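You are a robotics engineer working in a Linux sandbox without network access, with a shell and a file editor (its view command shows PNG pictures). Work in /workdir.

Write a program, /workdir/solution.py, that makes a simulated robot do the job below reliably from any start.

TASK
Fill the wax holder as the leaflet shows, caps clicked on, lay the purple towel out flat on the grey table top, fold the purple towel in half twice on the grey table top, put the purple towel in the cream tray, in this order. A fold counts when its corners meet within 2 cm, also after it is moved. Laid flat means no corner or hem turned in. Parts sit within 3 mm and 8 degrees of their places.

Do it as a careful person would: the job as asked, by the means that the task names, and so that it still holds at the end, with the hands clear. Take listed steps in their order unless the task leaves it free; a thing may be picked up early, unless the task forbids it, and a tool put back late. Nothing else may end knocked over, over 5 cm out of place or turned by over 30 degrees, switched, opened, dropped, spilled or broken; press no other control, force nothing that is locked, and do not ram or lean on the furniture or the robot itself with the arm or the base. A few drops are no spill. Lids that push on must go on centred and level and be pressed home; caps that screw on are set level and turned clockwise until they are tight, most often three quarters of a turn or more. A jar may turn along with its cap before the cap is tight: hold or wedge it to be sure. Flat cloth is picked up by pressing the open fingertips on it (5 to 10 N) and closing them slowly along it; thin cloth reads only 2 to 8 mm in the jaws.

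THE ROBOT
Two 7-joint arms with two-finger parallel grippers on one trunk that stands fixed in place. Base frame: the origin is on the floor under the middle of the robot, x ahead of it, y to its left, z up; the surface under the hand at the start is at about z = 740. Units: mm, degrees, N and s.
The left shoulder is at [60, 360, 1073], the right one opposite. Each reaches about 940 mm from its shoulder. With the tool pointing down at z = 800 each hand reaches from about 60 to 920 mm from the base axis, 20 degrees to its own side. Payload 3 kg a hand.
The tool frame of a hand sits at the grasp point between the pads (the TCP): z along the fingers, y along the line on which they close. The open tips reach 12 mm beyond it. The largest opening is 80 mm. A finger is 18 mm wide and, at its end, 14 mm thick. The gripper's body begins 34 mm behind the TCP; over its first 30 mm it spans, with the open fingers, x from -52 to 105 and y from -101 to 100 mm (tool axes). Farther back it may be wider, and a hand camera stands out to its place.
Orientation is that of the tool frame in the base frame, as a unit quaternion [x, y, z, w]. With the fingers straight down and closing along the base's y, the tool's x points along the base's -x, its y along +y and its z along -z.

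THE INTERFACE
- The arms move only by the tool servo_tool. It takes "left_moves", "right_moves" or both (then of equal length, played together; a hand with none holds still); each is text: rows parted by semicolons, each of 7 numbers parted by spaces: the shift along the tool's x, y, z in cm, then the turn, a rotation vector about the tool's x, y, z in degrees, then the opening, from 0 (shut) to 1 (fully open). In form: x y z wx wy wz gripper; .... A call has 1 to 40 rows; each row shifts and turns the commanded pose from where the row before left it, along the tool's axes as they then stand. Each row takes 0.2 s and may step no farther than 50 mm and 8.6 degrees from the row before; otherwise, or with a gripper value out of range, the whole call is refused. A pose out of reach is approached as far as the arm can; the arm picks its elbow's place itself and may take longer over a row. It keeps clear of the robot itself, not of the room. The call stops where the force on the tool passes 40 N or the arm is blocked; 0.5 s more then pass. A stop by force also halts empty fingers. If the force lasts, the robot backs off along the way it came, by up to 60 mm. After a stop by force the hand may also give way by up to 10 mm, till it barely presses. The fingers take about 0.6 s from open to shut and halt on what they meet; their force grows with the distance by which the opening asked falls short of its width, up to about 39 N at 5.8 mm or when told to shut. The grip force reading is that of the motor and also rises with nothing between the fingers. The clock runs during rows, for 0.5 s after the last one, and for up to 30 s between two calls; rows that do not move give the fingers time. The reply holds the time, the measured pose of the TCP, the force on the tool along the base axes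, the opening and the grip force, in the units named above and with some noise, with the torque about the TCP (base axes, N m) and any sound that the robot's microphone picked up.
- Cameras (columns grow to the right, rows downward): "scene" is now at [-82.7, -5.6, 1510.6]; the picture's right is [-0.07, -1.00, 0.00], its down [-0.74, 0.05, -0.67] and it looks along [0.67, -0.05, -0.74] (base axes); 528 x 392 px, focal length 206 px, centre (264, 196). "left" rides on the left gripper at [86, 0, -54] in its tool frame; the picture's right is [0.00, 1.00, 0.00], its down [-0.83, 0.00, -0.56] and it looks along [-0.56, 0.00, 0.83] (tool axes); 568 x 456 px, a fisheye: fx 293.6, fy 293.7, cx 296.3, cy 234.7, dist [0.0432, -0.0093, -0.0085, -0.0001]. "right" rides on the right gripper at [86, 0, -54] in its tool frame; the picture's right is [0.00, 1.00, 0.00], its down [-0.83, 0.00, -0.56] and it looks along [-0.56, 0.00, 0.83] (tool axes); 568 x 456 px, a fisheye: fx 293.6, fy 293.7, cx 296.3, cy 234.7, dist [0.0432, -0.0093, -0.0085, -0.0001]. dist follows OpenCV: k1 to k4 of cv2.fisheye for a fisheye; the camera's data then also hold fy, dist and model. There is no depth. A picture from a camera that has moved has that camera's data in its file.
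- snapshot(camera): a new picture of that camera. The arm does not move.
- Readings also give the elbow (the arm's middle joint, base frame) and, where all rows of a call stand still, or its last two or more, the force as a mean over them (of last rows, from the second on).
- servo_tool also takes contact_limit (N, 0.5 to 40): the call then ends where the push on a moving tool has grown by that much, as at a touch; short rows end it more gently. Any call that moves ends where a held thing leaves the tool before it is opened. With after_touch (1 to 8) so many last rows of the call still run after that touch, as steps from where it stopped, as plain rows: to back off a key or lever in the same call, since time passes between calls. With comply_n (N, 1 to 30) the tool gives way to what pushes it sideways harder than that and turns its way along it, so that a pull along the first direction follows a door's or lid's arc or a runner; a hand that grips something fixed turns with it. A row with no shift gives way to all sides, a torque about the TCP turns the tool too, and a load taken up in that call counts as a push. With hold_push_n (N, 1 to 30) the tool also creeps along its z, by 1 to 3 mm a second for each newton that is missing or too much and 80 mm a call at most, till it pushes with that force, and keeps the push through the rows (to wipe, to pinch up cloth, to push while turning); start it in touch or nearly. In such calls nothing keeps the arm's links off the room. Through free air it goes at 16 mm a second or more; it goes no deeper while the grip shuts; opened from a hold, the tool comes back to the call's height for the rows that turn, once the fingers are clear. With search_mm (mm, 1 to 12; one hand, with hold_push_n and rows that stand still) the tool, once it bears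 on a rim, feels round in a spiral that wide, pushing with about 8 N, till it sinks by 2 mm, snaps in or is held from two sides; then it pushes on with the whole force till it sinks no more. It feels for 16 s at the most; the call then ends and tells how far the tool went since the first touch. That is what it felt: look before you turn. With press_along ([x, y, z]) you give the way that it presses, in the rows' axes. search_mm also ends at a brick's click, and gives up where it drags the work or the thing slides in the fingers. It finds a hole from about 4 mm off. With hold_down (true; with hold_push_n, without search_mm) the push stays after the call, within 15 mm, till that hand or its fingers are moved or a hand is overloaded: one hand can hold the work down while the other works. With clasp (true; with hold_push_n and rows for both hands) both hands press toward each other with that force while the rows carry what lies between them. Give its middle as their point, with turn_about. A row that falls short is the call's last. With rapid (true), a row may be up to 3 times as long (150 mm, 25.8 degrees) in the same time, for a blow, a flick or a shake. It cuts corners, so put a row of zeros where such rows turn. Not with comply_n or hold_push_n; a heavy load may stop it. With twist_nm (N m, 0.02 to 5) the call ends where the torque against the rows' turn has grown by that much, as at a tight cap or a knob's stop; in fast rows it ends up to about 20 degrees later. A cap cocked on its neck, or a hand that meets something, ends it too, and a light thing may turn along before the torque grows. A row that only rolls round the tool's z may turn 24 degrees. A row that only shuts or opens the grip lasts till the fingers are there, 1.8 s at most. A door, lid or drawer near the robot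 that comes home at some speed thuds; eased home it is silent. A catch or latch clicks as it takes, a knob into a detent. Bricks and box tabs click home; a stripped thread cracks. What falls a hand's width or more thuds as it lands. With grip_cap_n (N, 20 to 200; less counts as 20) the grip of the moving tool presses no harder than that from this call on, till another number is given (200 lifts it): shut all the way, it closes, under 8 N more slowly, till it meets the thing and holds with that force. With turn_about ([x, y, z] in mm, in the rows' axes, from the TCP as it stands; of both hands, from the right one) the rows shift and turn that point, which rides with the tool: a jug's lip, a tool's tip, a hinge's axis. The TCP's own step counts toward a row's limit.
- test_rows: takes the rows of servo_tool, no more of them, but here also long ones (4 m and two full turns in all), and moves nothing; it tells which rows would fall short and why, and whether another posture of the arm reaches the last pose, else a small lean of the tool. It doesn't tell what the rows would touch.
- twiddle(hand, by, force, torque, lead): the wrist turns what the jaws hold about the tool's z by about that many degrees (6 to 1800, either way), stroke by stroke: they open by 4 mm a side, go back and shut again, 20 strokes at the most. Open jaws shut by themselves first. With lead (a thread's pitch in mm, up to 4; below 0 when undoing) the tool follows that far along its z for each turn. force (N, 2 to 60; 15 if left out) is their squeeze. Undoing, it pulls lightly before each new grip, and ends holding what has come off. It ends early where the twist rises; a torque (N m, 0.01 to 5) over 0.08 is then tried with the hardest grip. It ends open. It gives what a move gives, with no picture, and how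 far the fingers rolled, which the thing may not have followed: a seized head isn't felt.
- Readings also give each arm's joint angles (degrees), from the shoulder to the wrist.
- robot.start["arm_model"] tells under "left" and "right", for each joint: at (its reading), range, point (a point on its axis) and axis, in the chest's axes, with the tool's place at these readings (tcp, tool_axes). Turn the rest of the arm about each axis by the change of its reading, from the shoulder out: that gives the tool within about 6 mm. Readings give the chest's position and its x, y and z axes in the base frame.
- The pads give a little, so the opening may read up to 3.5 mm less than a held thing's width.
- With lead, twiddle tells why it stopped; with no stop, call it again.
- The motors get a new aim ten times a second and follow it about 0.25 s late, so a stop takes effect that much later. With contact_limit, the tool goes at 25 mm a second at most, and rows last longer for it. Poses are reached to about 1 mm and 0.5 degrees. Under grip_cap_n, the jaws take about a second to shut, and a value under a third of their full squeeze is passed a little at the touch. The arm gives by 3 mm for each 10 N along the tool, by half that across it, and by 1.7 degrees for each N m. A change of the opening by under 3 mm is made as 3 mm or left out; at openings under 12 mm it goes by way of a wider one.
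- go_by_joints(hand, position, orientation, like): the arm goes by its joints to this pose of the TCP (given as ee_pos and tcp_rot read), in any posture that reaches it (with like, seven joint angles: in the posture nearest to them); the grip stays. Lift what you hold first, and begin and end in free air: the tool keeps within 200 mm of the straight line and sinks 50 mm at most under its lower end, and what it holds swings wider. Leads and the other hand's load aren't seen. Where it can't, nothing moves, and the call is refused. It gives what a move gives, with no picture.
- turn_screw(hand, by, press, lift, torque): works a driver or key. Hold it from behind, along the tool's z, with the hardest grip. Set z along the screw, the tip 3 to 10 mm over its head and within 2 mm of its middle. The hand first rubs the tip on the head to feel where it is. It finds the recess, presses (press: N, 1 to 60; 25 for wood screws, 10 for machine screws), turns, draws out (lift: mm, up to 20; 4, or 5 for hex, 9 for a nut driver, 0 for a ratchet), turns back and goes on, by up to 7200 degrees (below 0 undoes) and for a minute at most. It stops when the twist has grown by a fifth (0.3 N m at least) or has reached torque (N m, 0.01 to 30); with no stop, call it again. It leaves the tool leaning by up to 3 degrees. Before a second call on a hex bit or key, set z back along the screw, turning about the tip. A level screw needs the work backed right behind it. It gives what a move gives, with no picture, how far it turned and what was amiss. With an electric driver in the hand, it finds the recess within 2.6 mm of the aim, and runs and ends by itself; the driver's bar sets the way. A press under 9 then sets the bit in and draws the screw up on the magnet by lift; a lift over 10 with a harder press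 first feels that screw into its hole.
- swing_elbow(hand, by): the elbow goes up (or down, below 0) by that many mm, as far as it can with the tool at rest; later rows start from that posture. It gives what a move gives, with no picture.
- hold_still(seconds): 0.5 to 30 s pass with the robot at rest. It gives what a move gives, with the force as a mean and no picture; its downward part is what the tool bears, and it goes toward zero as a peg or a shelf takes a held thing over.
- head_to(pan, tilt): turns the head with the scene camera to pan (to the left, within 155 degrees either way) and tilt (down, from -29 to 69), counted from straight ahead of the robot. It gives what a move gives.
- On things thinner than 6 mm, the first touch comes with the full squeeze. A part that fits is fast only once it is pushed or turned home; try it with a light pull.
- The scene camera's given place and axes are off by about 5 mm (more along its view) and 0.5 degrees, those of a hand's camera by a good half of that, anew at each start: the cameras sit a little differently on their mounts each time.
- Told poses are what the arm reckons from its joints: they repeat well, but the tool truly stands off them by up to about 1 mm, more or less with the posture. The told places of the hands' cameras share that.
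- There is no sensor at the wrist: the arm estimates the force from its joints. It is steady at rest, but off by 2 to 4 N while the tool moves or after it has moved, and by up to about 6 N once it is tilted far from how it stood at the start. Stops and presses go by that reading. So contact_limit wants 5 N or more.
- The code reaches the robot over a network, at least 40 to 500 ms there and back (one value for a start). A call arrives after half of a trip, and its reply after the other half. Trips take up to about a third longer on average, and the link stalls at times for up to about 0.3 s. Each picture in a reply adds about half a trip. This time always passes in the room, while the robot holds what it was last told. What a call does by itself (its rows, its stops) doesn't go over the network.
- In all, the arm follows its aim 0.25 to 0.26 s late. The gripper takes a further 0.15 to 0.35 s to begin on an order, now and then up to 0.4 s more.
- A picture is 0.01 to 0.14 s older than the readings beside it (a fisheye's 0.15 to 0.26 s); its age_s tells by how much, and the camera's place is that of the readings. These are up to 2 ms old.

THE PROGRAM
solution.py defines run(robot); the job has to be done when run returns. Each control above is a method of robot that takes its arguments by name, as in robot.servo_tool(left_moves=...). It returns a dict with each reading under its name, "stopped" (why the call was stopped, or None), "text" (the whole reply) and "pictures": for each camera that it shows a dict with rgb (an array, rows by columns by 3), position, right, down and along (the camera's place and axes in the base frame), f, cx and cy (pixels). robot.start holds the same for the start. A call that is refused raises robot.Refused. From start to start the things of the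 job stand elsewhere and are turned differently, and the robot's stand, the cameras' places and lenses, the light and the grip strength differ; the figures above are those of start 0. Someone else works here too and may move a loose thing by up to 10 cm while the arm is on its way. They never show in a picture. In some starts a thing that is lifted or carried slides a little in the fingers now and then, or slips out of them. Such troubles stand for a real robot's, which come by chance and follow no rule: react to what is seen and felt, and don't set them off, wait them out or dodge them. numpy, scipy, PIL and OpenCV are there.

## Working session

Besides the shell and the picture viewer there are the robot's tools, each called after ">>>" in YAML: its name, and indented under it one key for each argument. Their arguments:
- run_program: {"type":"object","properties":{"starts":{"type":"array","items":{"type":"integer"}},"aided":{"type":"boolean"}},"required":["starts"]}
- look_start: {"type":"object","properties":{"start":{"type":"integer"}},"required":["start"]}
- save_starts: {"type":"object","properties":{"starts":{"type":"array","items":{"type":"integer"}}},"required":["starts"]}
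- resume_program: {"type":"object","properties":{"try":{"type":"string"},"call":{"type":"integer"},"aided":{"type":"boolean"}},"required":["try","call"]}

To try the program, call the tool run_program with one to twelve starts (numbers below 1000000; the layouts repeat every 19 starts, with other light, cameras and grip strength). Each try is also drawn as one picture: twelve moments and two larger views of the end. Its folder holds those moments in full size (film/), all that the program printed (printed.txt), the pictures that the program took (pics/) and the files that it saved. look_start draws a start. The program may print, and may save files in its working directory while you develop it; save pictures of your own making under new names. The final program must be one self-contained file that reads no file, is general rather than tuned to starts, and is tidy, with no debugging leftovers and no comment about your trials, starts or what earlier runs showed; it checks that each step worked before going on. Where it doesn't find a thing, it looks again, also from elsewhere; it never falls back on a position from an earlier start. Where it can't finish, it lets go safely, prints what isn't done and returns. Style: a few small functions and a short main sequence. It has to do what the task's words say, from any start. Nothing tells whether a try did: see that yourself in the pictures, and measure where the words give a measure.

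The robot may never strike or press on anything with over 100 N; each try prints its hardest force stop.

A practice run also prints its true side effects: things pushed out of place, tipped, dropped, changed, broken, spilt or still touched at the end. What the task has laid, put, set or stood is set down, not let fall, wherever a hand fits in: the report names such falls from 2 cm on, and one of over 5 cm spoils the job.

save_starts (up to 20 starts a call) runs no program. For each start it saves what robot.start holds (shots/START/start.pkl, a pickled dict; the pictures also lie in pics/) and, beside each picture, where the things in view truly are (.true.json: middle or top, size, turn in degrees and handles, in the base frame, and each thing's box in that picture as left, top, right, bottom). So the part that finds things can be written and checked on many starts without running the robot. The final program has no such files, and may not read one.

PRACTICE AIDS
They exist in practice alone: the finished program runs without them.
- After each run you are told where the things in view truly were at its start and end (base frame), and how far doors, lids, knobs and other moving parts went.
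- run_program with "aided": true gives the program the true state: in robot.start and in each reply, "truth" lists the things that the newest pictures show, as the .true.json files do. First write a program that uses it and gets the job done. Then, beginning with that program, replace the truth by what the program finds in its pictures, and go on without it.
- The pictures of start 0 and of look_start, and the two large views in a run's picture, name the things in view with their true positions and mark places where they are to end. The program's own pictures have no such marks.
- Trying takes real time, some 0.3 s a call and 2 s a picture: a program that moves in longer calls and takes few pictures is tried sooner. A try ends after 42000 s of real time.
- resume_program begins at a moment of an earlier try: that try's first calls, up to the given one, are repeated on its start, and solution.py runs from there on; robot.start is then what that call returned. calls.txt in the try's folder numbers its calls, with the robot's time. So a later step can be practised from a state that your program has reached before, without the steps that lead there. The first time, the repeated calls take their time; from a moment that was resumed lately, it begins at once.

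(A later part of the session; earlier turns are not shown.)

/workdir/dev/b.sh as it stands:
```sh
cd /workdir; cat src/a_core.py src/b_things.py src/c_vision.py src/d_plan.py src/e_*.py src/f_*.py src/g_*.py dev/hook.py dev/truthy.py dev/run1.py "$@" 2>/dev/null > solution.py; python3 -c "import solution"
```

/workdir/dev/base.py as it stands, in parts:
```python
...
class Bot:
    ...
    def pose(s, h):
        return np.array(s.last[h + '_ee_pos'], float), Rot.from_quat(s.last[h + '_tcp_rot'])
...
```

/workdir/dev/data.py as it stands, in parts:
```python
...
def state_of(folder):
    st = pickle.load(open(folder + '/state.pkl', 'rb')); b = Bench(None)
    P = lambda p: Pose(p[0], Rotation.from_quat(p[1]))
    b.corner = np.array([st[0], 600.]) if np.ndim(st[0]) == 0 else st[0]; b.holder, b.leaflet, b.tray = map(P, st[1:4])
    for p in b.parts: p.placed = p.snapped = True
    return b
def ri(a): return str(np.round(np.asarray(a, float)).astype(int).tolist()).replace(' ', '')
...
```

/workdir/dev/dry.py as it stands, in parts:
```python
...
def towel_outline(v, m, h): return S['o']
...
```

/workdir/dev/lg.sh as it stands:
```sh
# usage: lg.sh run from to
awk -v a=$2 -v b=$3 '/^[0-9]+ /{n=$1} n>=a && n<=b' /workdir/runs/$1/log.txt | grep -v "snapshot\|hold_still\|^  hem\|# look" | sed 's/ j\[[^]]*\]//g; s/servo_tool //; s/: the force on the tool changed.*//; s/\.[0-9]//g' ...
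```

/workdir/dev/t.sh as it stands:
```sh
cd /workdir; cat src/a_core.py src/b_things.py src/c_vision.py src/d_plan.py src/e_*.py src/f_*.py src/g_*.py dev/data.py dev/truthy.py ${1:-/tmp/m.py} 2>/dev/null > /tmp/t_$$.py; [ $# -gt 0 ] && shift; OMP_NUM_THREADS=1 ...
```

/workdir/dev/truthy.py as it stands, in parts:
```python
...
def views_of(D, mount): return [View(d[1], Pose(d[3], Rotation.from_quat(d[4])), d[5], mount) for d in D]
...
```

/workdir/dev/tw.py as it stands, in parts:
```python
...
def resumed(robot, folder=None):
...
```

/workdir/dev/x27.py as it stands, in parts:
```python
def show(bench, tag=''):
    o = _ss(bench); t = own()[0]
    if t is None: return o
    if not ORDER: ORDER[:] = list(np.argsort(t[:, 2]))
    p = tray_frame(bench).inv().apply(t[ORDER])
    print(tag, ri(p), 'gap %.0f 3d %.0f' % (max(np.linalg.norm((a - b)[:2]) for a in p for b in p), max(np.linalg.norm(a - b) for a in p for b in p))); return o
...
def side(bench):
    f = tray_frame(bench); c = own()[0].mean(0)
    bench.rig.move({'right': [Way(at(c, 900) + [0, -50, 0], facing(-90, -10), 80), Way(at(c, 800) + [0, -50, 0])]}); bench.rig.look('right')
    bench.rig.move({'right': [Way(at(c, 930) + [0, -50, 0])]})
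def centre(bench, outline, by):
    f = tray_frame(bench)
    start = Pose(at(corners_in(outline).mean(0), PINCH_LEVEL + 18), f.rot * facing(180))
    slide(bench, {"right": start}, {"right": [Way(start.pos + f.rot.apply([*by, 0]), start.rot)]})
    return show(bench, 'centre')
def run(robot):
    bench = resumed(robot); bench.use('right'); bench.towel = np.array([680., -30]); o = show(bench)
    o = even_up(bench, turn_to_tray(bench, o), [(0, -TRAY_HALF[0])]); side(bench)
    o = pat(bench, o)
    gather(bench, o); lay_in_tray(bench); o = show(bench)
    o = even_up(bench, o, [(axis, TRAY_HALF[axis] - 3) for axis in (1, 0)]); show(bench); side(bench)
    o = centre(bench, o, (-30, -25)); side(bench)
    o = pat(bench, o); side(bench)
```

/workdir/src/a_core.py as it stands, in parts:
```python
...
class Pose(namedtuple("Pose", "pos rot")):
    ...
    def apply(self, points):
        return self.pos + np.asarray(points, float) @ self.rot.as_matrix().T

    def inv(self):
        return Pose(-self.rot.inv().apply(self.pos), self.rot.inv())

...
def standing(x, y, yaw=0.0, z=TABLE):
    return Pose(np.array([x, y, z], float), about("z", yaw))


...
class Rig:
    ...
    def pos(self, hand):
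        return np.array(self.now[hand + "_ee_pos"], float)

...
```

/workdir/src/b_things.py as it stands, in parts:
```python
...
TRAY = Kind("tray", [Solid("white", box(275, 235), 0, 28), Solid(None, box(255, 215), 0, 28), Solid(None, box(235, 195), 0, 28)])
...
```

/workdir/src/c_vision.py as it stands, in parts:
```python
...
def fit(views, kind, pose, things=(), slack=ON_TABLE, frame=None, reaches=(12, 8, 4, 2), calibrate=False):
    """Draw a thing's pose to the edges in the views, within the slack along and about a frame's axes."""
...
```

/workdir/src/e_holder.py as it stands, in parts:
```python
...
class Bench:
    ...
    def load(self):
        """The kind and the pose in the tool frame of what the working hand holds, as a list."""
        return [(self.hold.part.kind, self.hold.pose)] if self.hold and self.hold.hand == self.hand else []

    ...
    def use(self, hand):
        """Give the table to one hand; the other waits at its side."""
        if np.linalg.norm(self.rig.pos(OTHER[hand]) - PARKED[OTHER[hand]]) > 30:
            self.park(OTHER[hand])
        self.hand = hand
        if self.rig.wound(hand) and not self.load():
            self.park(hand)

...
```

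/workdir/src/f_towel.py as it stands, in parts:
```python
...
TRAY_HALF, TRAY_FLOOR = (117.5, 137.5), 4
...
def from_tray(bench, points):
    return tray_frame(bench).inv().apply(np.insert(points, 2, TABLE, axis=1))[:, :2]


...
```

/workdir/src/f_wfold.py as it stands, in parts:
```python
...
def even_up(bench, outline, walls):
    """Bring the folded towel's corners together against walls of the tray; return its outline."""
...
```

```bash
cd /workdir && W=130 sh dev/lg.sh 120_start431 409 424; python3 - <<'EOF'
s=open('dev/x27.py').read()
s=s[:s.index('def run(')]+'''def run(robot):
    bench = resumed(robot); bench.use('right'); bench.towel = bench.tray.pos[:2]; o = show(bench); side(bench)
    o = centre(bench, o, (-25, 0)); o = centre(bench, o, (-25, 0)); side(bench); o = centre(bench, o, (45, 0))
    o = even_up(bench, o, [(axis, TRAY_HALF[axis] - 3) for axis in (1, 0)]); show(bench)
'''
open('dev/x30.py','w').write(s)
EOF
sh dev/b.sh dev/tw.py dev/fl.py dev/x30.py; grep -h -B1 -A1 "stopped.*passed\|force.*4[0-9] N" runs/120_start4{20,28,30,31}/log.txt 2>/dev/null | head; grep -h "stopped" runs/120_*/log.txt runs/116_start424/log.txt | grep -v "contact_limit" | cut -c1-330
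```

```text
409 {} | r n3 [624,-268,895] F[0,0,-1] w79/0 t699 []
412 {} | r n4 [626,-265,785] F[-0,1,-0] w79/0 t702 []
413 {'contact_limit': 10} | r n6 [626,-265,760] F[0,0,1] w79/0 t704 []
414 {'hold_push_n': 8} | r n4 [626,-265,759] F[-1,-0,8] w79/0 t705 []
415 {'hold_push_n': 8} | r n16 [597,-263,761] F[0,1,7] w13/25 t709 []
416 {} | r n1 [597,-263,761] F[1,1,7] w13/24 t710 []
   # SCOOP True w 13
417 {} | r n39 [570,-476,835] F[-0,0,-0] w11/21 t718 []
418 {} | r n9 [670,-474,777] F[-0,0,1] w11/20 t721 []
419 {'hold_push_n': 5} | r n4 [670,-475,774] F[0,0,2] w11/20 t722 []
420 {'hold_push_n': 5} | r n18 [635,-475,770] F[2,0,5] w79/0 t726 []
421 {} | r n6 [634,-474,857] F[-0,-0,-2] w79/0 t728 []
422 {} | r n10 [565,-435,960] F[0,0,-0] w79/0 t731 []
   #  still_ ib,it,ot [[32,-7],[42,-2],[22,-6]] max 42 z1,0,36 [-52,-108][111,108]
   #  is_folded True [151,205,156,204] 060
395 servo_tool {'hold_push_n': 10.8} | l n4 [301.1,35.4,756.7] F[1.0,2.7,10.3] w55.4/0.0 j[54,23,-8,152,-44,-1,4] | r n4 [304.0,-101.1,756.8] F[-1.0,0.7,9.7] w56.1/0.7 j[57,21,-16,162,-31,-9,-21] t711.6 []
396 servo_tool {'hold_push_n': 10.8} | l n10 [302.7,36.2,757.2] F[0.3,0.2,3.7] w39.6/0.5 j[58,23,-12,152,-45,-2,6] | r n10 [309.4,-101.3,756.9] F[0.5,1.2,5.6] w39.6/0.6 j[62,22,-20,162,-29,-10,-22] t713.2 ['stopped in row 4 (right hand): the force on the tool passed its limit at 42 N (the readings are from after the stop); the commanded pose is now the measured one']
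397 servo_tool {} | l n1 [302.9,35.2,757.9] F[1.5,-0.9,5.3] w8.1/14.1 j[58,23,-12,152,-45,-2,6] | r n1 [310.0,-100.6,758.1] F[1.6,-0.3,9.4] w8.5/21.6 j[63,22,-21,162,-28,-11,-22] t718.9 []
--
380 servo_tool {'hold_push_n': 9.9} | l n4 [454.0,-49.7,757.0] F[-0.9,0.0,8.5] w55.9/0.2 j[34,36,10,124,-26,16,-23] | r n4 [448.9,-183.8,756.7] F[-0.8,-1.1,8.3] w55.9/0.1 j[21,24,2,151,-6,-1,-61] t724.6 []
381 servo_tool {'hold_push_n': 9.9} | l n10 [464.7,-50.5,757.5] F[-0.8,-1.6,4.4] w23.3/0.0 j[37,36,6,123,-29,15,-21] | r n10 [459.9,-183.1,756.7] F[-0.5,0.6,2.6] w22.9/0.0 j[26,25,-3,151,-7,-4,-61] t726.8 ['stopped in row 8 (right hand): the force on the tool passed its limit at 43 N (the readings are from after the stop); the commanded pose is now the measured one']
382 servo_tool {} | l n1 [464.6,-51.1,759.0] F[-0.2,-0.7,5.7] w7.0/16.3 j[37,36,6,123,-29,15,-21] | r n1 [460.2,-183.0,757.7] F[1.7,0.4,4.2] w12.9/32.3 j[26,25,-3,151,-7,-5,-61] t732.6 []
--
414 servo_tool {'hold_push_n': 9.6} | l n4 [338.0,-29.4,756.9] F[1.2,3.1,10.0] w55.9/0.1 j[46,28,4,140,-34,7,-7] | r n4 [331.2,-163.6,756.8] F[1.5,-0.4,9.2] w55.9/0.0 j[43,20,-9,166,-11,-12,-45] t708.4 []
415 servo_tool {'hold_push_n': 9.6} | l n10 [341.0,-29.9,757.7] F[-0.2,1.3,3.3] w43.4/0.1 j[47,28,3,140,-34,7,-7] | r n10 [335.4,-163.3,756.9] F[0.4,0.1,1.6] w41.1/0.4 j[43,20,-10,166,-11,-13,-45] t709.6 ['stopped in row 3 (right hand): the force on the tool passed its limit at 47 N (the readings are from after the stop); the commanded pose is now the measured one']
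396 servo_tool {'hold_push_n': 10.8} | l n10 [302.7,36.2,757.2] F[0.3,0.2,3.7] w39.6/0.5 j[58,23,-12,152,-45,-2,6] | r n10 [309.4,-101.3,756.9] F[0.5,1.2,5.6] w39.6/0.6 j[62,22,-20,162,-29,-10,-22] t713.2 ['stopped in row 4 (right hand): the force on the tool passed its limit at 42 N (the readings are from after the stop); the c
381 servo_tool {'hold_push_n': 9.9} | l n10 [464.7,-50.5,757.5] F[-0.8,-1.6,4.4] w23.3/0.0 j[37,36,6,123,-29,15,-21] | r n10 [459.9,-183.1,756.7] F[-0.5,0.6,2.6] w22.9/0.0 j[26,25,-3,151,-7,-4,-61] t726.8 ['stopped in row 8 (right hand): the force on the tool passed its limit at 43 N (the readings are from after the stop); the c
51 servo_tool {} | l n27 [840.5,295.0,1009.3] F[-2.2,-0.3,1.3] w0.0/29.4 j[2,42,3,69,1,60,-11] t113.8 ['heard: thud', 'stopped in row 7 (left hand): the held thing left the tool; the commanded pose is now the measured one']
129 servo_tool {} | l n27 [810.6,132.7,864.5] F[-0.6,0.5,0.7] w0.0/32.6 j[12,55,4,66,13,55,-78] t308.9 ['stopped in row 4 (left hand): the held thing left the tool; the commanded pose is now the measured one']
201 servo_tool {} | l n11 [673.0,661.0,869.1] F[-1.1,-0.3,0.6] w0.0/32.4 j[-17,37,-14,99,40,46,-101] t479.2 ['stopped in row 4 (left hand): the held thing left the tool; the commanded pose is now the measured one']
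295 servo_tool {} | l n14 [623.0,256.7,1002.3] F[-1.1,0.4,0.8] w0.0/32.4 j[3,8,8,119,-2,53,-92] t674.8 ['heard: thud', 'stopped in row 7 (left hand): the held thing left the tool; the commanded pose is now the measured one']
536 servo_tool {} | l n13 [708.7,591.1,864.7] F[-1.3,0.9,1.2] w0.0/28.3 j[-28,39,9,94,-8,48,-60] t1182.6 ['heard: thud', 'stopped in row 11 (left hand): the held thing left the tool; the commanded pose is now the measured one']
162 servo_tool {} | l n20 [629.0,409.1,929.1] F[1.4,-0.8,-0.1] w26.5/0.1 j[-17,13,11,126,9,37,-70] t254.3 ['heard: thud', 'stopped in row 18 (left hand): the held thing left the tool; the commanded pose is now the measured one']
415 servo_tool {'hold_push_n': 9.6} | l n10 [341.0,-29.9,757.7] F[-0.2,1.3,3.3] w43.4/0.1 j[47,28,3,140,-34,7,-7] | r n10 [335.4,-163.3,756.9] F[0.4,0.1,1.6] w41.1/0.4 j[43,20,-10,166,-11,-13,-45] t709.6 ['stopped in row 3 (right hand): the force on the tool passed its limit at 47 N (the readings are from after the stop); the co
361 servo_tool {'hold_push_n': 8.55} | l n10 [446.6,-24.1,757.4] F[0.7,1.8,1.4] w43.9/0.4 j[35,33,7,128,-28,14,-18] | r n10 [458.7,-155.6,756.6] F[0.7,0.8,2.7] w34.3/0.3 j[23,25,2,148,-10,0,-61] t609.1 ['stopped in row 3 (right hand): the force on the tool passed its limit at 42 N (the readings are from after the stop); the comm
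188 servo_tool {} | l n20 [448.1,422.7,926.6] F[0.7,1.1,0.4] w0.0/18.4 j[-23,-12,14,156,6,35,-33] t342.2 ['heard: thud', 'stopped in row 15 (left hand): the held thing left the tool; the commanded pose is now the measured one']
129 servo_tool {} | r n10 [342.8,351.4,969.8] F[0.3,0.7,-2.7] w43.9/35.4 j[67,42,7,73,-27,61,84] t269.4 ['stopped in row 3 (left hand): the arm was blocked (arm near the other arm); the commanded pose is now the measured one']
484 servo_tool {'hold_push_n': 9} | l n10 [393.7,73.4,757.9] F[0.6,0.0,1.1] w27.5/0.8 j[46,25,-9,149,-27,-2,-24] | r n10 [391.8,-59.6,757.4] F[0.5,0.7,1.0] w27.9/0.2 j[46,26,-8,147,-28,-2,-24] t997.1 ['stopped in row 7 (left hand): the force on the tool passed its limit at 46 N (the readings are from after the stop); the command
```

>>> resume_program:
  try: "120_start431"
  call: 422
  aided: true

```text
start 431: the program ran to its end; ended at 853 s after 67 calls; force stops 1, the hardest at 42 N; side effects: none; picture: runs/121_start431/film.png
truly, at the start (base frame, mm): wooden holder middle [492.0, 270.0, 757.0], turned -67.0 degrees; yellow wax cartridge middle [788.0, 397.0, 800.0], turned 38.0 degrees; pink wax cartridge middle [626.0, 200.0, 800.0], turned -89.0 degrees; green oil bottle middle [683.0, 386.0, 788.0], turned 30.0 degrees; blue talc shaker middle [759.0, 37.0, 780.0], turned -96.0 degrees; cartridge cap middle [618.0, 69.0, 753.0], turned 160.0 degrees; cartridge cap middle [684.0, 127.0, 753.0], turned -116.0 degrees; talc cap middle [700.0, 275.0, 748.0], turned 158.0 degrees; purple towel middle [587.0, -129.0, 770.0], its own corners [[518.0, -179.0, 743.0], [623.0, -124.0, 744.0], [696.0, -17.0, 757.0], [454.0, -90.0, 744.0]], 26% lying open; grey table top top [760.0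, -100.0, 740.0], turned -90.0 degrees; cream tray inside top [565.0, -435.0, 744.0], turned -90.0 degrees; cream tray middle [565.0, -435.0, 754.0], turned -90.0 degrees
truly, at the end (base frame, mm): wooden holder middle [492.0, 270.0, 757.0], turned -67.0 degrees; yellow wax cartridge middle [508.0, 316.0, 806.0], turned -67.0 degrees; pink wax cartridge middle [536.0, 249.0, 806.0], turned -67.0 degrees; green oil bottle middle [454.0, 293.0, 794.0], turned 84.0 degrees; blue talc shaker middle [483.0, 227.0, 786.0], turned 30.0 degrees; cartridge cap middle [536.0, 249.0, 859.0], turned 113.0 degrees; cartridge cap middle [508.0, 316.0, 859.0], turned -67.0 degrees; talc cap middle [483.0, 227.0, 825.0], turned -116.0 degrees; purple towel middle [600.0, -486.0, 759.0], its own corners [[696.0, -533.0, 756.0], [689.0, -543.0, 799.0], [696.0, -547.0, 747.0], [696.0, -541.0, 749.0]], 23% lying open; grey table top top [760.0, -100.0, 740.0], turned -90.0 degrees; cream tray inside top [565.0, -435.0, 744.0], turned -90.0 degrees; cream tray middle [565.0, -435.0, 754.0], turned -90.0 degrees
 [[99,104,7],[89,99,8],[57,106,16],[79,100,43]] gap 42 3d 43
centre [[75,105,7],[62,105,10],[34,106,15],[53,102,42]] gap 41 3d 42
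centre [[50,105,7],[37,106,10],[9,105,15],[28,103,41]] gap 41 3d 42
centre [[94,103,7],[81,106,9],[51,105,14],[72,102,40]] gap 43 3d 44
 square ib,it,ot [[-12,3],[-43,3],[-23,7]] max 43 z1,6,34 [-58,-66][108,146]
 square ib,it,ot [[-6,1],[-34,1],[-12,0]] max 34 z1,10,39 [-34,-77][112,139]
 still_ ib,it,ot [[-6,0],[-14,0],[-4,-7]] max 14 z2,9,52 [-30,-76][117,138]
 [[112,131,7],[106,131,9],[98,131,16],[108,124,59]] gap 14 3d 53
```

```bash
cd /workdir && for r in 100 104 110 112 114 115 116 120; do echo $r $(ls -d runs/${r}_* 2>/dev/null | wc -l) $(cat runs/${r}_*/log.txt | grep -c "# F2") $(cat runs/${r}_*/log.txt | grep -o "passed its limit at [0-9]* N" | awk '{print $5}'); done; grep -n "def find_tray" -A16 src/*.py | cut -d- -f3-; grep -n "^def fit" -A3 src/c_vision.py; cat dev/data.py | head -50
```

```text
100 1 1
104 1 1
110 8 7 40
112 10 10 40 43 40 45
114 12 9
115 12 28 41 59 48 51 49 42 41 45 46 55 40
116 12 12 46
120 12 12 42 43 47 42
src/e_holder.py:138:def find_tray(bench):
    """Find the tray by its tint and its light rim."""
    bench.use("right")
    x, views = max(bench.corner[0] + 230, 440), []
    for y in (-380, -260, -500):
        views += bench.views_from([(x, y, 0, -25), (x - 40, y + 50, 90, -25)])
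        cream = evidence(views, "cream", 4) * (room_on_table(bench.corner, bench.things([TRAY])) > 24)
        outline = largest_patch((cream > 0.5) & (GRID[..., 0] < x + 300), GRID)
        middle, sides, yaw = cv2.minAreaRect(outline.astype(np.float32))
        found = fit(views, TRAY, standing(*middle, wrap(yaw + 90 * (sides[0] < sides[1]), 180)))
        if np.allclose(sorted(sides), [245, 285], atol=40) and found.score > 0.2:
            bench.tray = found.pose
            return
    raise Failed("the tray can't be found")


def holder_views(bench, height):
169:def fit(views, kind, pose, things=(), slack=ON_TABLE, frame=None, reaches=(12, 8, 4, 2), calibrate=False):
170-    """Draw a thing's pose to the edges in the views, within the slack along and about a frame's axes."""
171-    frame = frame or Pose(pose.apply(kind.middle), about("z", 0))
172-    slack = np.r_[slack, MOUNT_SLACK * calibrate]
import glob, pickle, json, sys
from PIL import Image
def load_run(folder):
    return [pickle.load(open(f, 'rb')) for f in sorted(glob.glob(folder + '/d[0-9][0-9][0-9].pkl'))]
def sheet(ims, out='dev/a.png', cols=3):
    H = max(i.shape[0] for i in ims); W = max(i.shape[1] for i in ims); rows = -(-len(ims) // cols)
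    S = np.zeros((H * rows, W * cols, 3), np.uint8)
    for k, im in enumerate(ims):
        if im.ndim == 2: im = np.dstack([im] * 3)
        S[k // cols * H:k // cols * H + im.shape[0], k % cols * W:k % cols * W + im.shape[1]] = im
    Image.fromarray(S).save(out)
def layout(s):
    T = []
    for f in glob.glob('shots/%d/pics/*.true.json' % s) + glob.glob('shots/%d/*.true.json' % s):
        j = json.load(open(f)); T += j if isinstance(j, list) else j.get('things', j.get('truth', []))
    out = {}
    for t in T:
        if 'centre' in t and 'size' in t: out[t['name'], tuple(np.round(np.array(t['centre']) / 10))] = t
    return list(out.values())
def state_of(folder):
    st = pickle.load(open(folder + '/state.pkl', 'rb')); b = Bench(None)
    P = lambda p: Pose(p[0], Rotation.from_quat(p[1]))
    b.corner = np.array([st[0], 600.]) if np.ndim(st[0]) == 0 else st[0]; b.holder, b.leaflet, b.tray = map(P, st[1:4])
    for p in b.parts: p.placed = p.snapped = True
    return b
def ri(a): return str(np.round(np.asarray(a, float)).astype(int).tolist()).replace(' ', '')
def outline_of(folder, k, height=4):
    D = [pickle.load(open(folder + '/d%03d.pkl' % i, 'rb')) for i in (k - 1, k)]
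    V = [views_of([d], d[6])[0] for d in D]; t = [t for d in D for t in d[2] if 'towel' in t['name']][-1]
    return towel_outline(V, np.array(t['centre'][:2], float), height), np.array(t['own_corners']), V
```

```bash
cd /workdir && cat runs/{08,09,1}*/log.txt | grep hold_push | grep -o "passed its limit at [0-9]* N" | awk '{print $5}' | sort -n | tail -5 | xargs; cat > /tmp/m.py <<'EOF'
import re
def one(job):
    folder, k, tag = job
    d = pickle.load(open(folder + '/d%03d.pkl' % k, 'rb')); v = views_of([d], d[6])[0]; b = state_of(folder)
    T = {t['name']: t for t in d[2]}; c = np.array(T['purple towel']['own_corners']); tt = T['cream tray']
    true = standing(*tt['centre'][:2], tt['yaw'])
    f = fit([v], TRAY, b.tray); b.tray = f.pose
    o = from_tray(b, towel_outline([v], np.array(T['purple towel']['centre'][:2], float), 20))
    p = true.inv().apply(c); p = p[np.argsort(p[:, 2])]
    near = o[o[:, 1] > o[:, 1].max() - 35]
    return '%s %s tray err %s sc %.2f seen %.0f | top %s low %s' % (folder[5:], tag, ri(true.inv().apply(f.pose.pos)[:2]), f.score, near[:, 0].max(), ri(p[3]), ri(np.sort(p[:3, 0])))
jobs = []
for folder in sorted(glob.glob('runs/116_*') + glob.glob('runs/120_*')):
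    k, J = 0, []
    for l in open(folder + '/log.txt'):
        if '# look d' in l: k = int(l.split('look d')[1])
        m = re.match(r'\s+#\s+(square|still_) ', l)
        if m: J.append((folder, k, m.group(1)))
    jobs += J[-2:]
from multiprocessing import Pool
with Pool(6) as P: R = P.map(one, jobs)
for a, b in zip(R[::2], R[1::2]): print(a, ' >> ', b.split('err')[1])
EOF
sh dev/t.sh
```

```text
47 48 49 50 51
116_start414 square tray err [0,-1] sc 0.68 seen 118 | top [111,132,20] low [100,108,112]  >>   [0,-1] sc 0.65 seen 121 | top [113,131,29] low [104,109,113]
116_start415 square tray err [0,0] sc 0.71 seen 114 | top [101,132,36] low [107,108,112]  >>   [0,0] sc 0.58 seen 113 | top [104,127,57] low [106,107,112]
116_start416 square tray err [1,0] sc 0.81 seen 111 | top [104,132,37] low [102,108,112]  >>   [0,0] sc 0.79 seen 112 | top [106,129,42] low [104,109,113]
116_start417 square tray err [-1,0] sc 0.76 seen 111 | top [108,129,33] low [99,107,112]  >>   [-1,0] sc 0.67 seen 124 | top [122,121,35] low [102,108,112]
116_start418 square tray err [1,0] sc 0.75 seen 111 | top [98,132,27] low [100,106,112]  >>   [1,0] sc 0.72 seen 112 | top [105,133,36] low [104,109,113]
116_start419 square tray err [1,-1] sc 0.76 seen 112 | top [93,132,33] low [103,104,112]  >>   [0,-1] sc 0.66 seen 113 | top [105,130,39] low [106,106,112]
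116_start420 square tray err [1,0] sc 0.75 seen 114 | top [112,121,22] low [101,110,111]  >>   [0,0] sc 0.72 seen 120 | top [119,118,34] low [108,112,112]
116_start421 square tray err [0,-1] sc 0.76 seen 111 | top [99,128,45] low [102,106,112]  >>   [0,-1] sc 0.78 seen 113 | top [97,126,51] low [103,106,112]
116_start422 square tray err [0,0] sc 0.78 seen 113 | top [110,128,29] low [103,106,112]  >>   [0,1] sc 0.76 seen 115 | top [114,125,33] low [108,110,113]
116_start423 square tray err [-1,1] sc 0.53 seen 113 | top [113,126,36] low [98,112,112]  >>   [-1,1] sc 0.51 seen 121 | top [119,123,44] low [104,112,112]
116_start424 square tray err [1,0] sc 0.81 seen 111 | top [105,132,27] low [101,107,112]  >>   [1,-1] sc 0.79 seen 113 | top [108,132,41] low [104,108,113]
116_start425 square tray err [0,0] sc 0.77 seen 112 | top [102,131,37] low [102,106,112]  >>   [0,-1] sc 0.67 seen 115 | top [111,129,44] low [104,107,112]
120_start420 square tray err [0,0] sc 0.78 seen 113 | top [107,132,24] low [92,107,112]  >>   [1,-1] sc 0.70 seen 119 | top [117,133,43] low [97,111,112]
120_start426 square tray err [1,0] sc 0.82 seen 113 | top [103,132,36] low [103,106,112]  >>   [0,0] sc 0.80 seen 114 | top [103,130,51] low [106,107,111]
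120_start427 square tray err [0,-1] sc 0.73 seen 112 | top [98,132,25] low [103,108,112]  >>   [0,0] sc 0.66 seen 111 | top [104,134,38] low [108,111,111]
120_start428 square tray err [0,1] sc 0.72 seen 111 | top [98,132,30] low [102,107,112]  >>   [0,0] sc 0.73 seen 113 | top [105,129,52] low [108,113,113]
120_start429 square tray err [0,-1] sc 0.83 seen 111 | top [106,126,30] low [88,106,112]  >>   [0,-1] sc 0.74 seen 117 | top [117,123,42] low [103,108,112]
120_start430 square tray err [0,0] sc 0.72 seen 110 | top [94,132,21] low [105,107,112]  >>   [0,0] sc 0.51 seen 112 | top [101,134,40] low [105,111,111]
120_start431 square tray err [1,0] sc 0.70 seen 110 | top [97,133,42] low [60,103,111]  >>   [1,-1] sc 0.57 seen 115 | top [108,125,55] low [79,106,112]
120_start432 square tray err [1,0] sc 0.79 seen 110 | top [97,131,37] low [101,107,112]  >>   [1,0] sc 0.77 seen 114 | top [98,129,51] low [106,108,112]
120_start433 square tray err [0,0] sc 0.75 seen 113 | top [112,123,46] low [100,106,112]  >>   [0,0] sc 0.75 seen 114 | top [114,122,52] low [106,108,112]
120_start434 square tray err [0,-2] sc 0.53 seen 119 | top [110,132,35] low [106,108,112]  >>   [0,-2] sc 0.53 seen 123 | top [113,129,42] low [106,106,111]
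120_start435 square tray err [0,0] sc 0.78 seen 112 | top [100,132,36] low [101,107,112]  >>   [0,0] sc 0.78 seen 114 | top [102,125,57] low [110,111,113]
120_start436 square tray err [1,-1] sc 0.76 seen 112 | top [110,128,37] low [95,106,112]  >>   [0,0] sc 0.73 seen 114 | top [109,124,52] low [100,110,111]
```

```bash
cd /workdir && tail -9 runs/114_start393/printed.txt | cut -c1-170; cat > /tmp/m.py <<'EOF'
import re
for folder in sorted(glob.glob('runs/11[0246]_*') + glob.glob('runs/120_*')):
    k, arm = 0, False
    for l in open(folder + '/log.txt'):
        if '# SCOOP True' in l: arm = True
        if '# look d' in l:
            k = int(l.split('look d')[1])
            if arm:
                arm = False; d = pickle.load(open(folder + '/d%03d.pkl' % k, 'rb')); T = {t['name']: t for t in d[2]}
                c = np.array(T['purple towel']['own_corners']); tt = T['cream tray']; p = standing(*tt['centre'][:2], tt['yaw']).inv().apply(c)
                print(folder[-3:], ri(np.sort(p[:, 0])), 'y', int(p[:, 1].max()), end='; ')
EOF
sh dev/t.sh
```

```text
 square ib,it,ot [[7,-6],[7,-6],[-9,4]] max 19 z3,9,34 [-269,-112][-120,103]
 gather at call 419
 put_in ib,it,ot [[2,4],[11,-1],[-15,13]] max 30 z6,8,23 [-61,-122][106,106]
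 square ib,it,ot [[2,4],[11,0],[-21,4]] max 32 z5,11,25 [-57,-69][107,137]
 square ib,it,ot [[-2,4],[2,-1],[-25,7]] max 28 z5,9,28 [-35,-75][114,136]
[[111,125,7],[109,129,12],[113,124,16],[86,132,35]] gap 28
[[117,124,7],[113,127,12],[116,122,16],[99,132,40]] gap 20
done
END own [[690,-551,747],[698,-533,780],[688,-550,756],[693,-547,752]] gaps [20,2,20,5,15,6]
351 [87,88,93,102] y 97; 353 [80,84,85,95] y 100; 358 [77,83,84,95] y 100; 359 [83,88,91,105] y 98; 360 [82,82,91,95] y 100; 362 [70,73,82,90] y 100; 365 [66,85,89,94] y 109; 366 [80,87,94,98] y 100; 367 [79,79,91,101] y 101; 368 [77,82,86,93] y 102; 369 [81,90,94,100] y 102; 371 [74,75,75,91] y 120; 372 [71,77,90,94] y 109; 379 [88,94,96,103] y 96; 380 [80,88,93,100] y 99; 382 [77,82,89,97] y 99; 383 [78,86,95,104] y 101; 388 [87,93,95,107] y 81; 389 [75,79,85,96] y 112; 393 [68,83,85,94] y 104; 394 [85,87,90,103] y 96; 396 [82,83,90,99] y 108; 401 [86,89,94,107] y 101; 414 [88,100,104,108] y 98; 415 [89,95,96,111] y 101; 416 [92,94,99,109] y 98; 417 [88,96,98,107] y 100; 418 [86,88,97,107] y 102; 419 [81,87,89,102] y 106; 420 [80,86,87,95] y 94; 421 [84,87,90,103] y 108; 422 [83,86,89,106] y 111; 423 [84,102,102,107] y 108; 424 [89,89,99,111] y 98; 425 [91,92,96,107] y 100; 420 [87,101,102,107] y 110; 426 [91,92,97,112] y 97; 427 [80,86,92,101] y 100; 428 [80,82,90,100] y 109; 429 [70,88,88,96] y 115; 430 [77,91,91,102] y 105; 431 [57,79,89,99] y 106; 432 [80,86,93,105] y 104; 433 [85,93,95,112] y 103; 434 [82,86,90,108] y 101; 435 [85,87,95,111] y 103; 436 [87,96,98,112] y 105; 
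```

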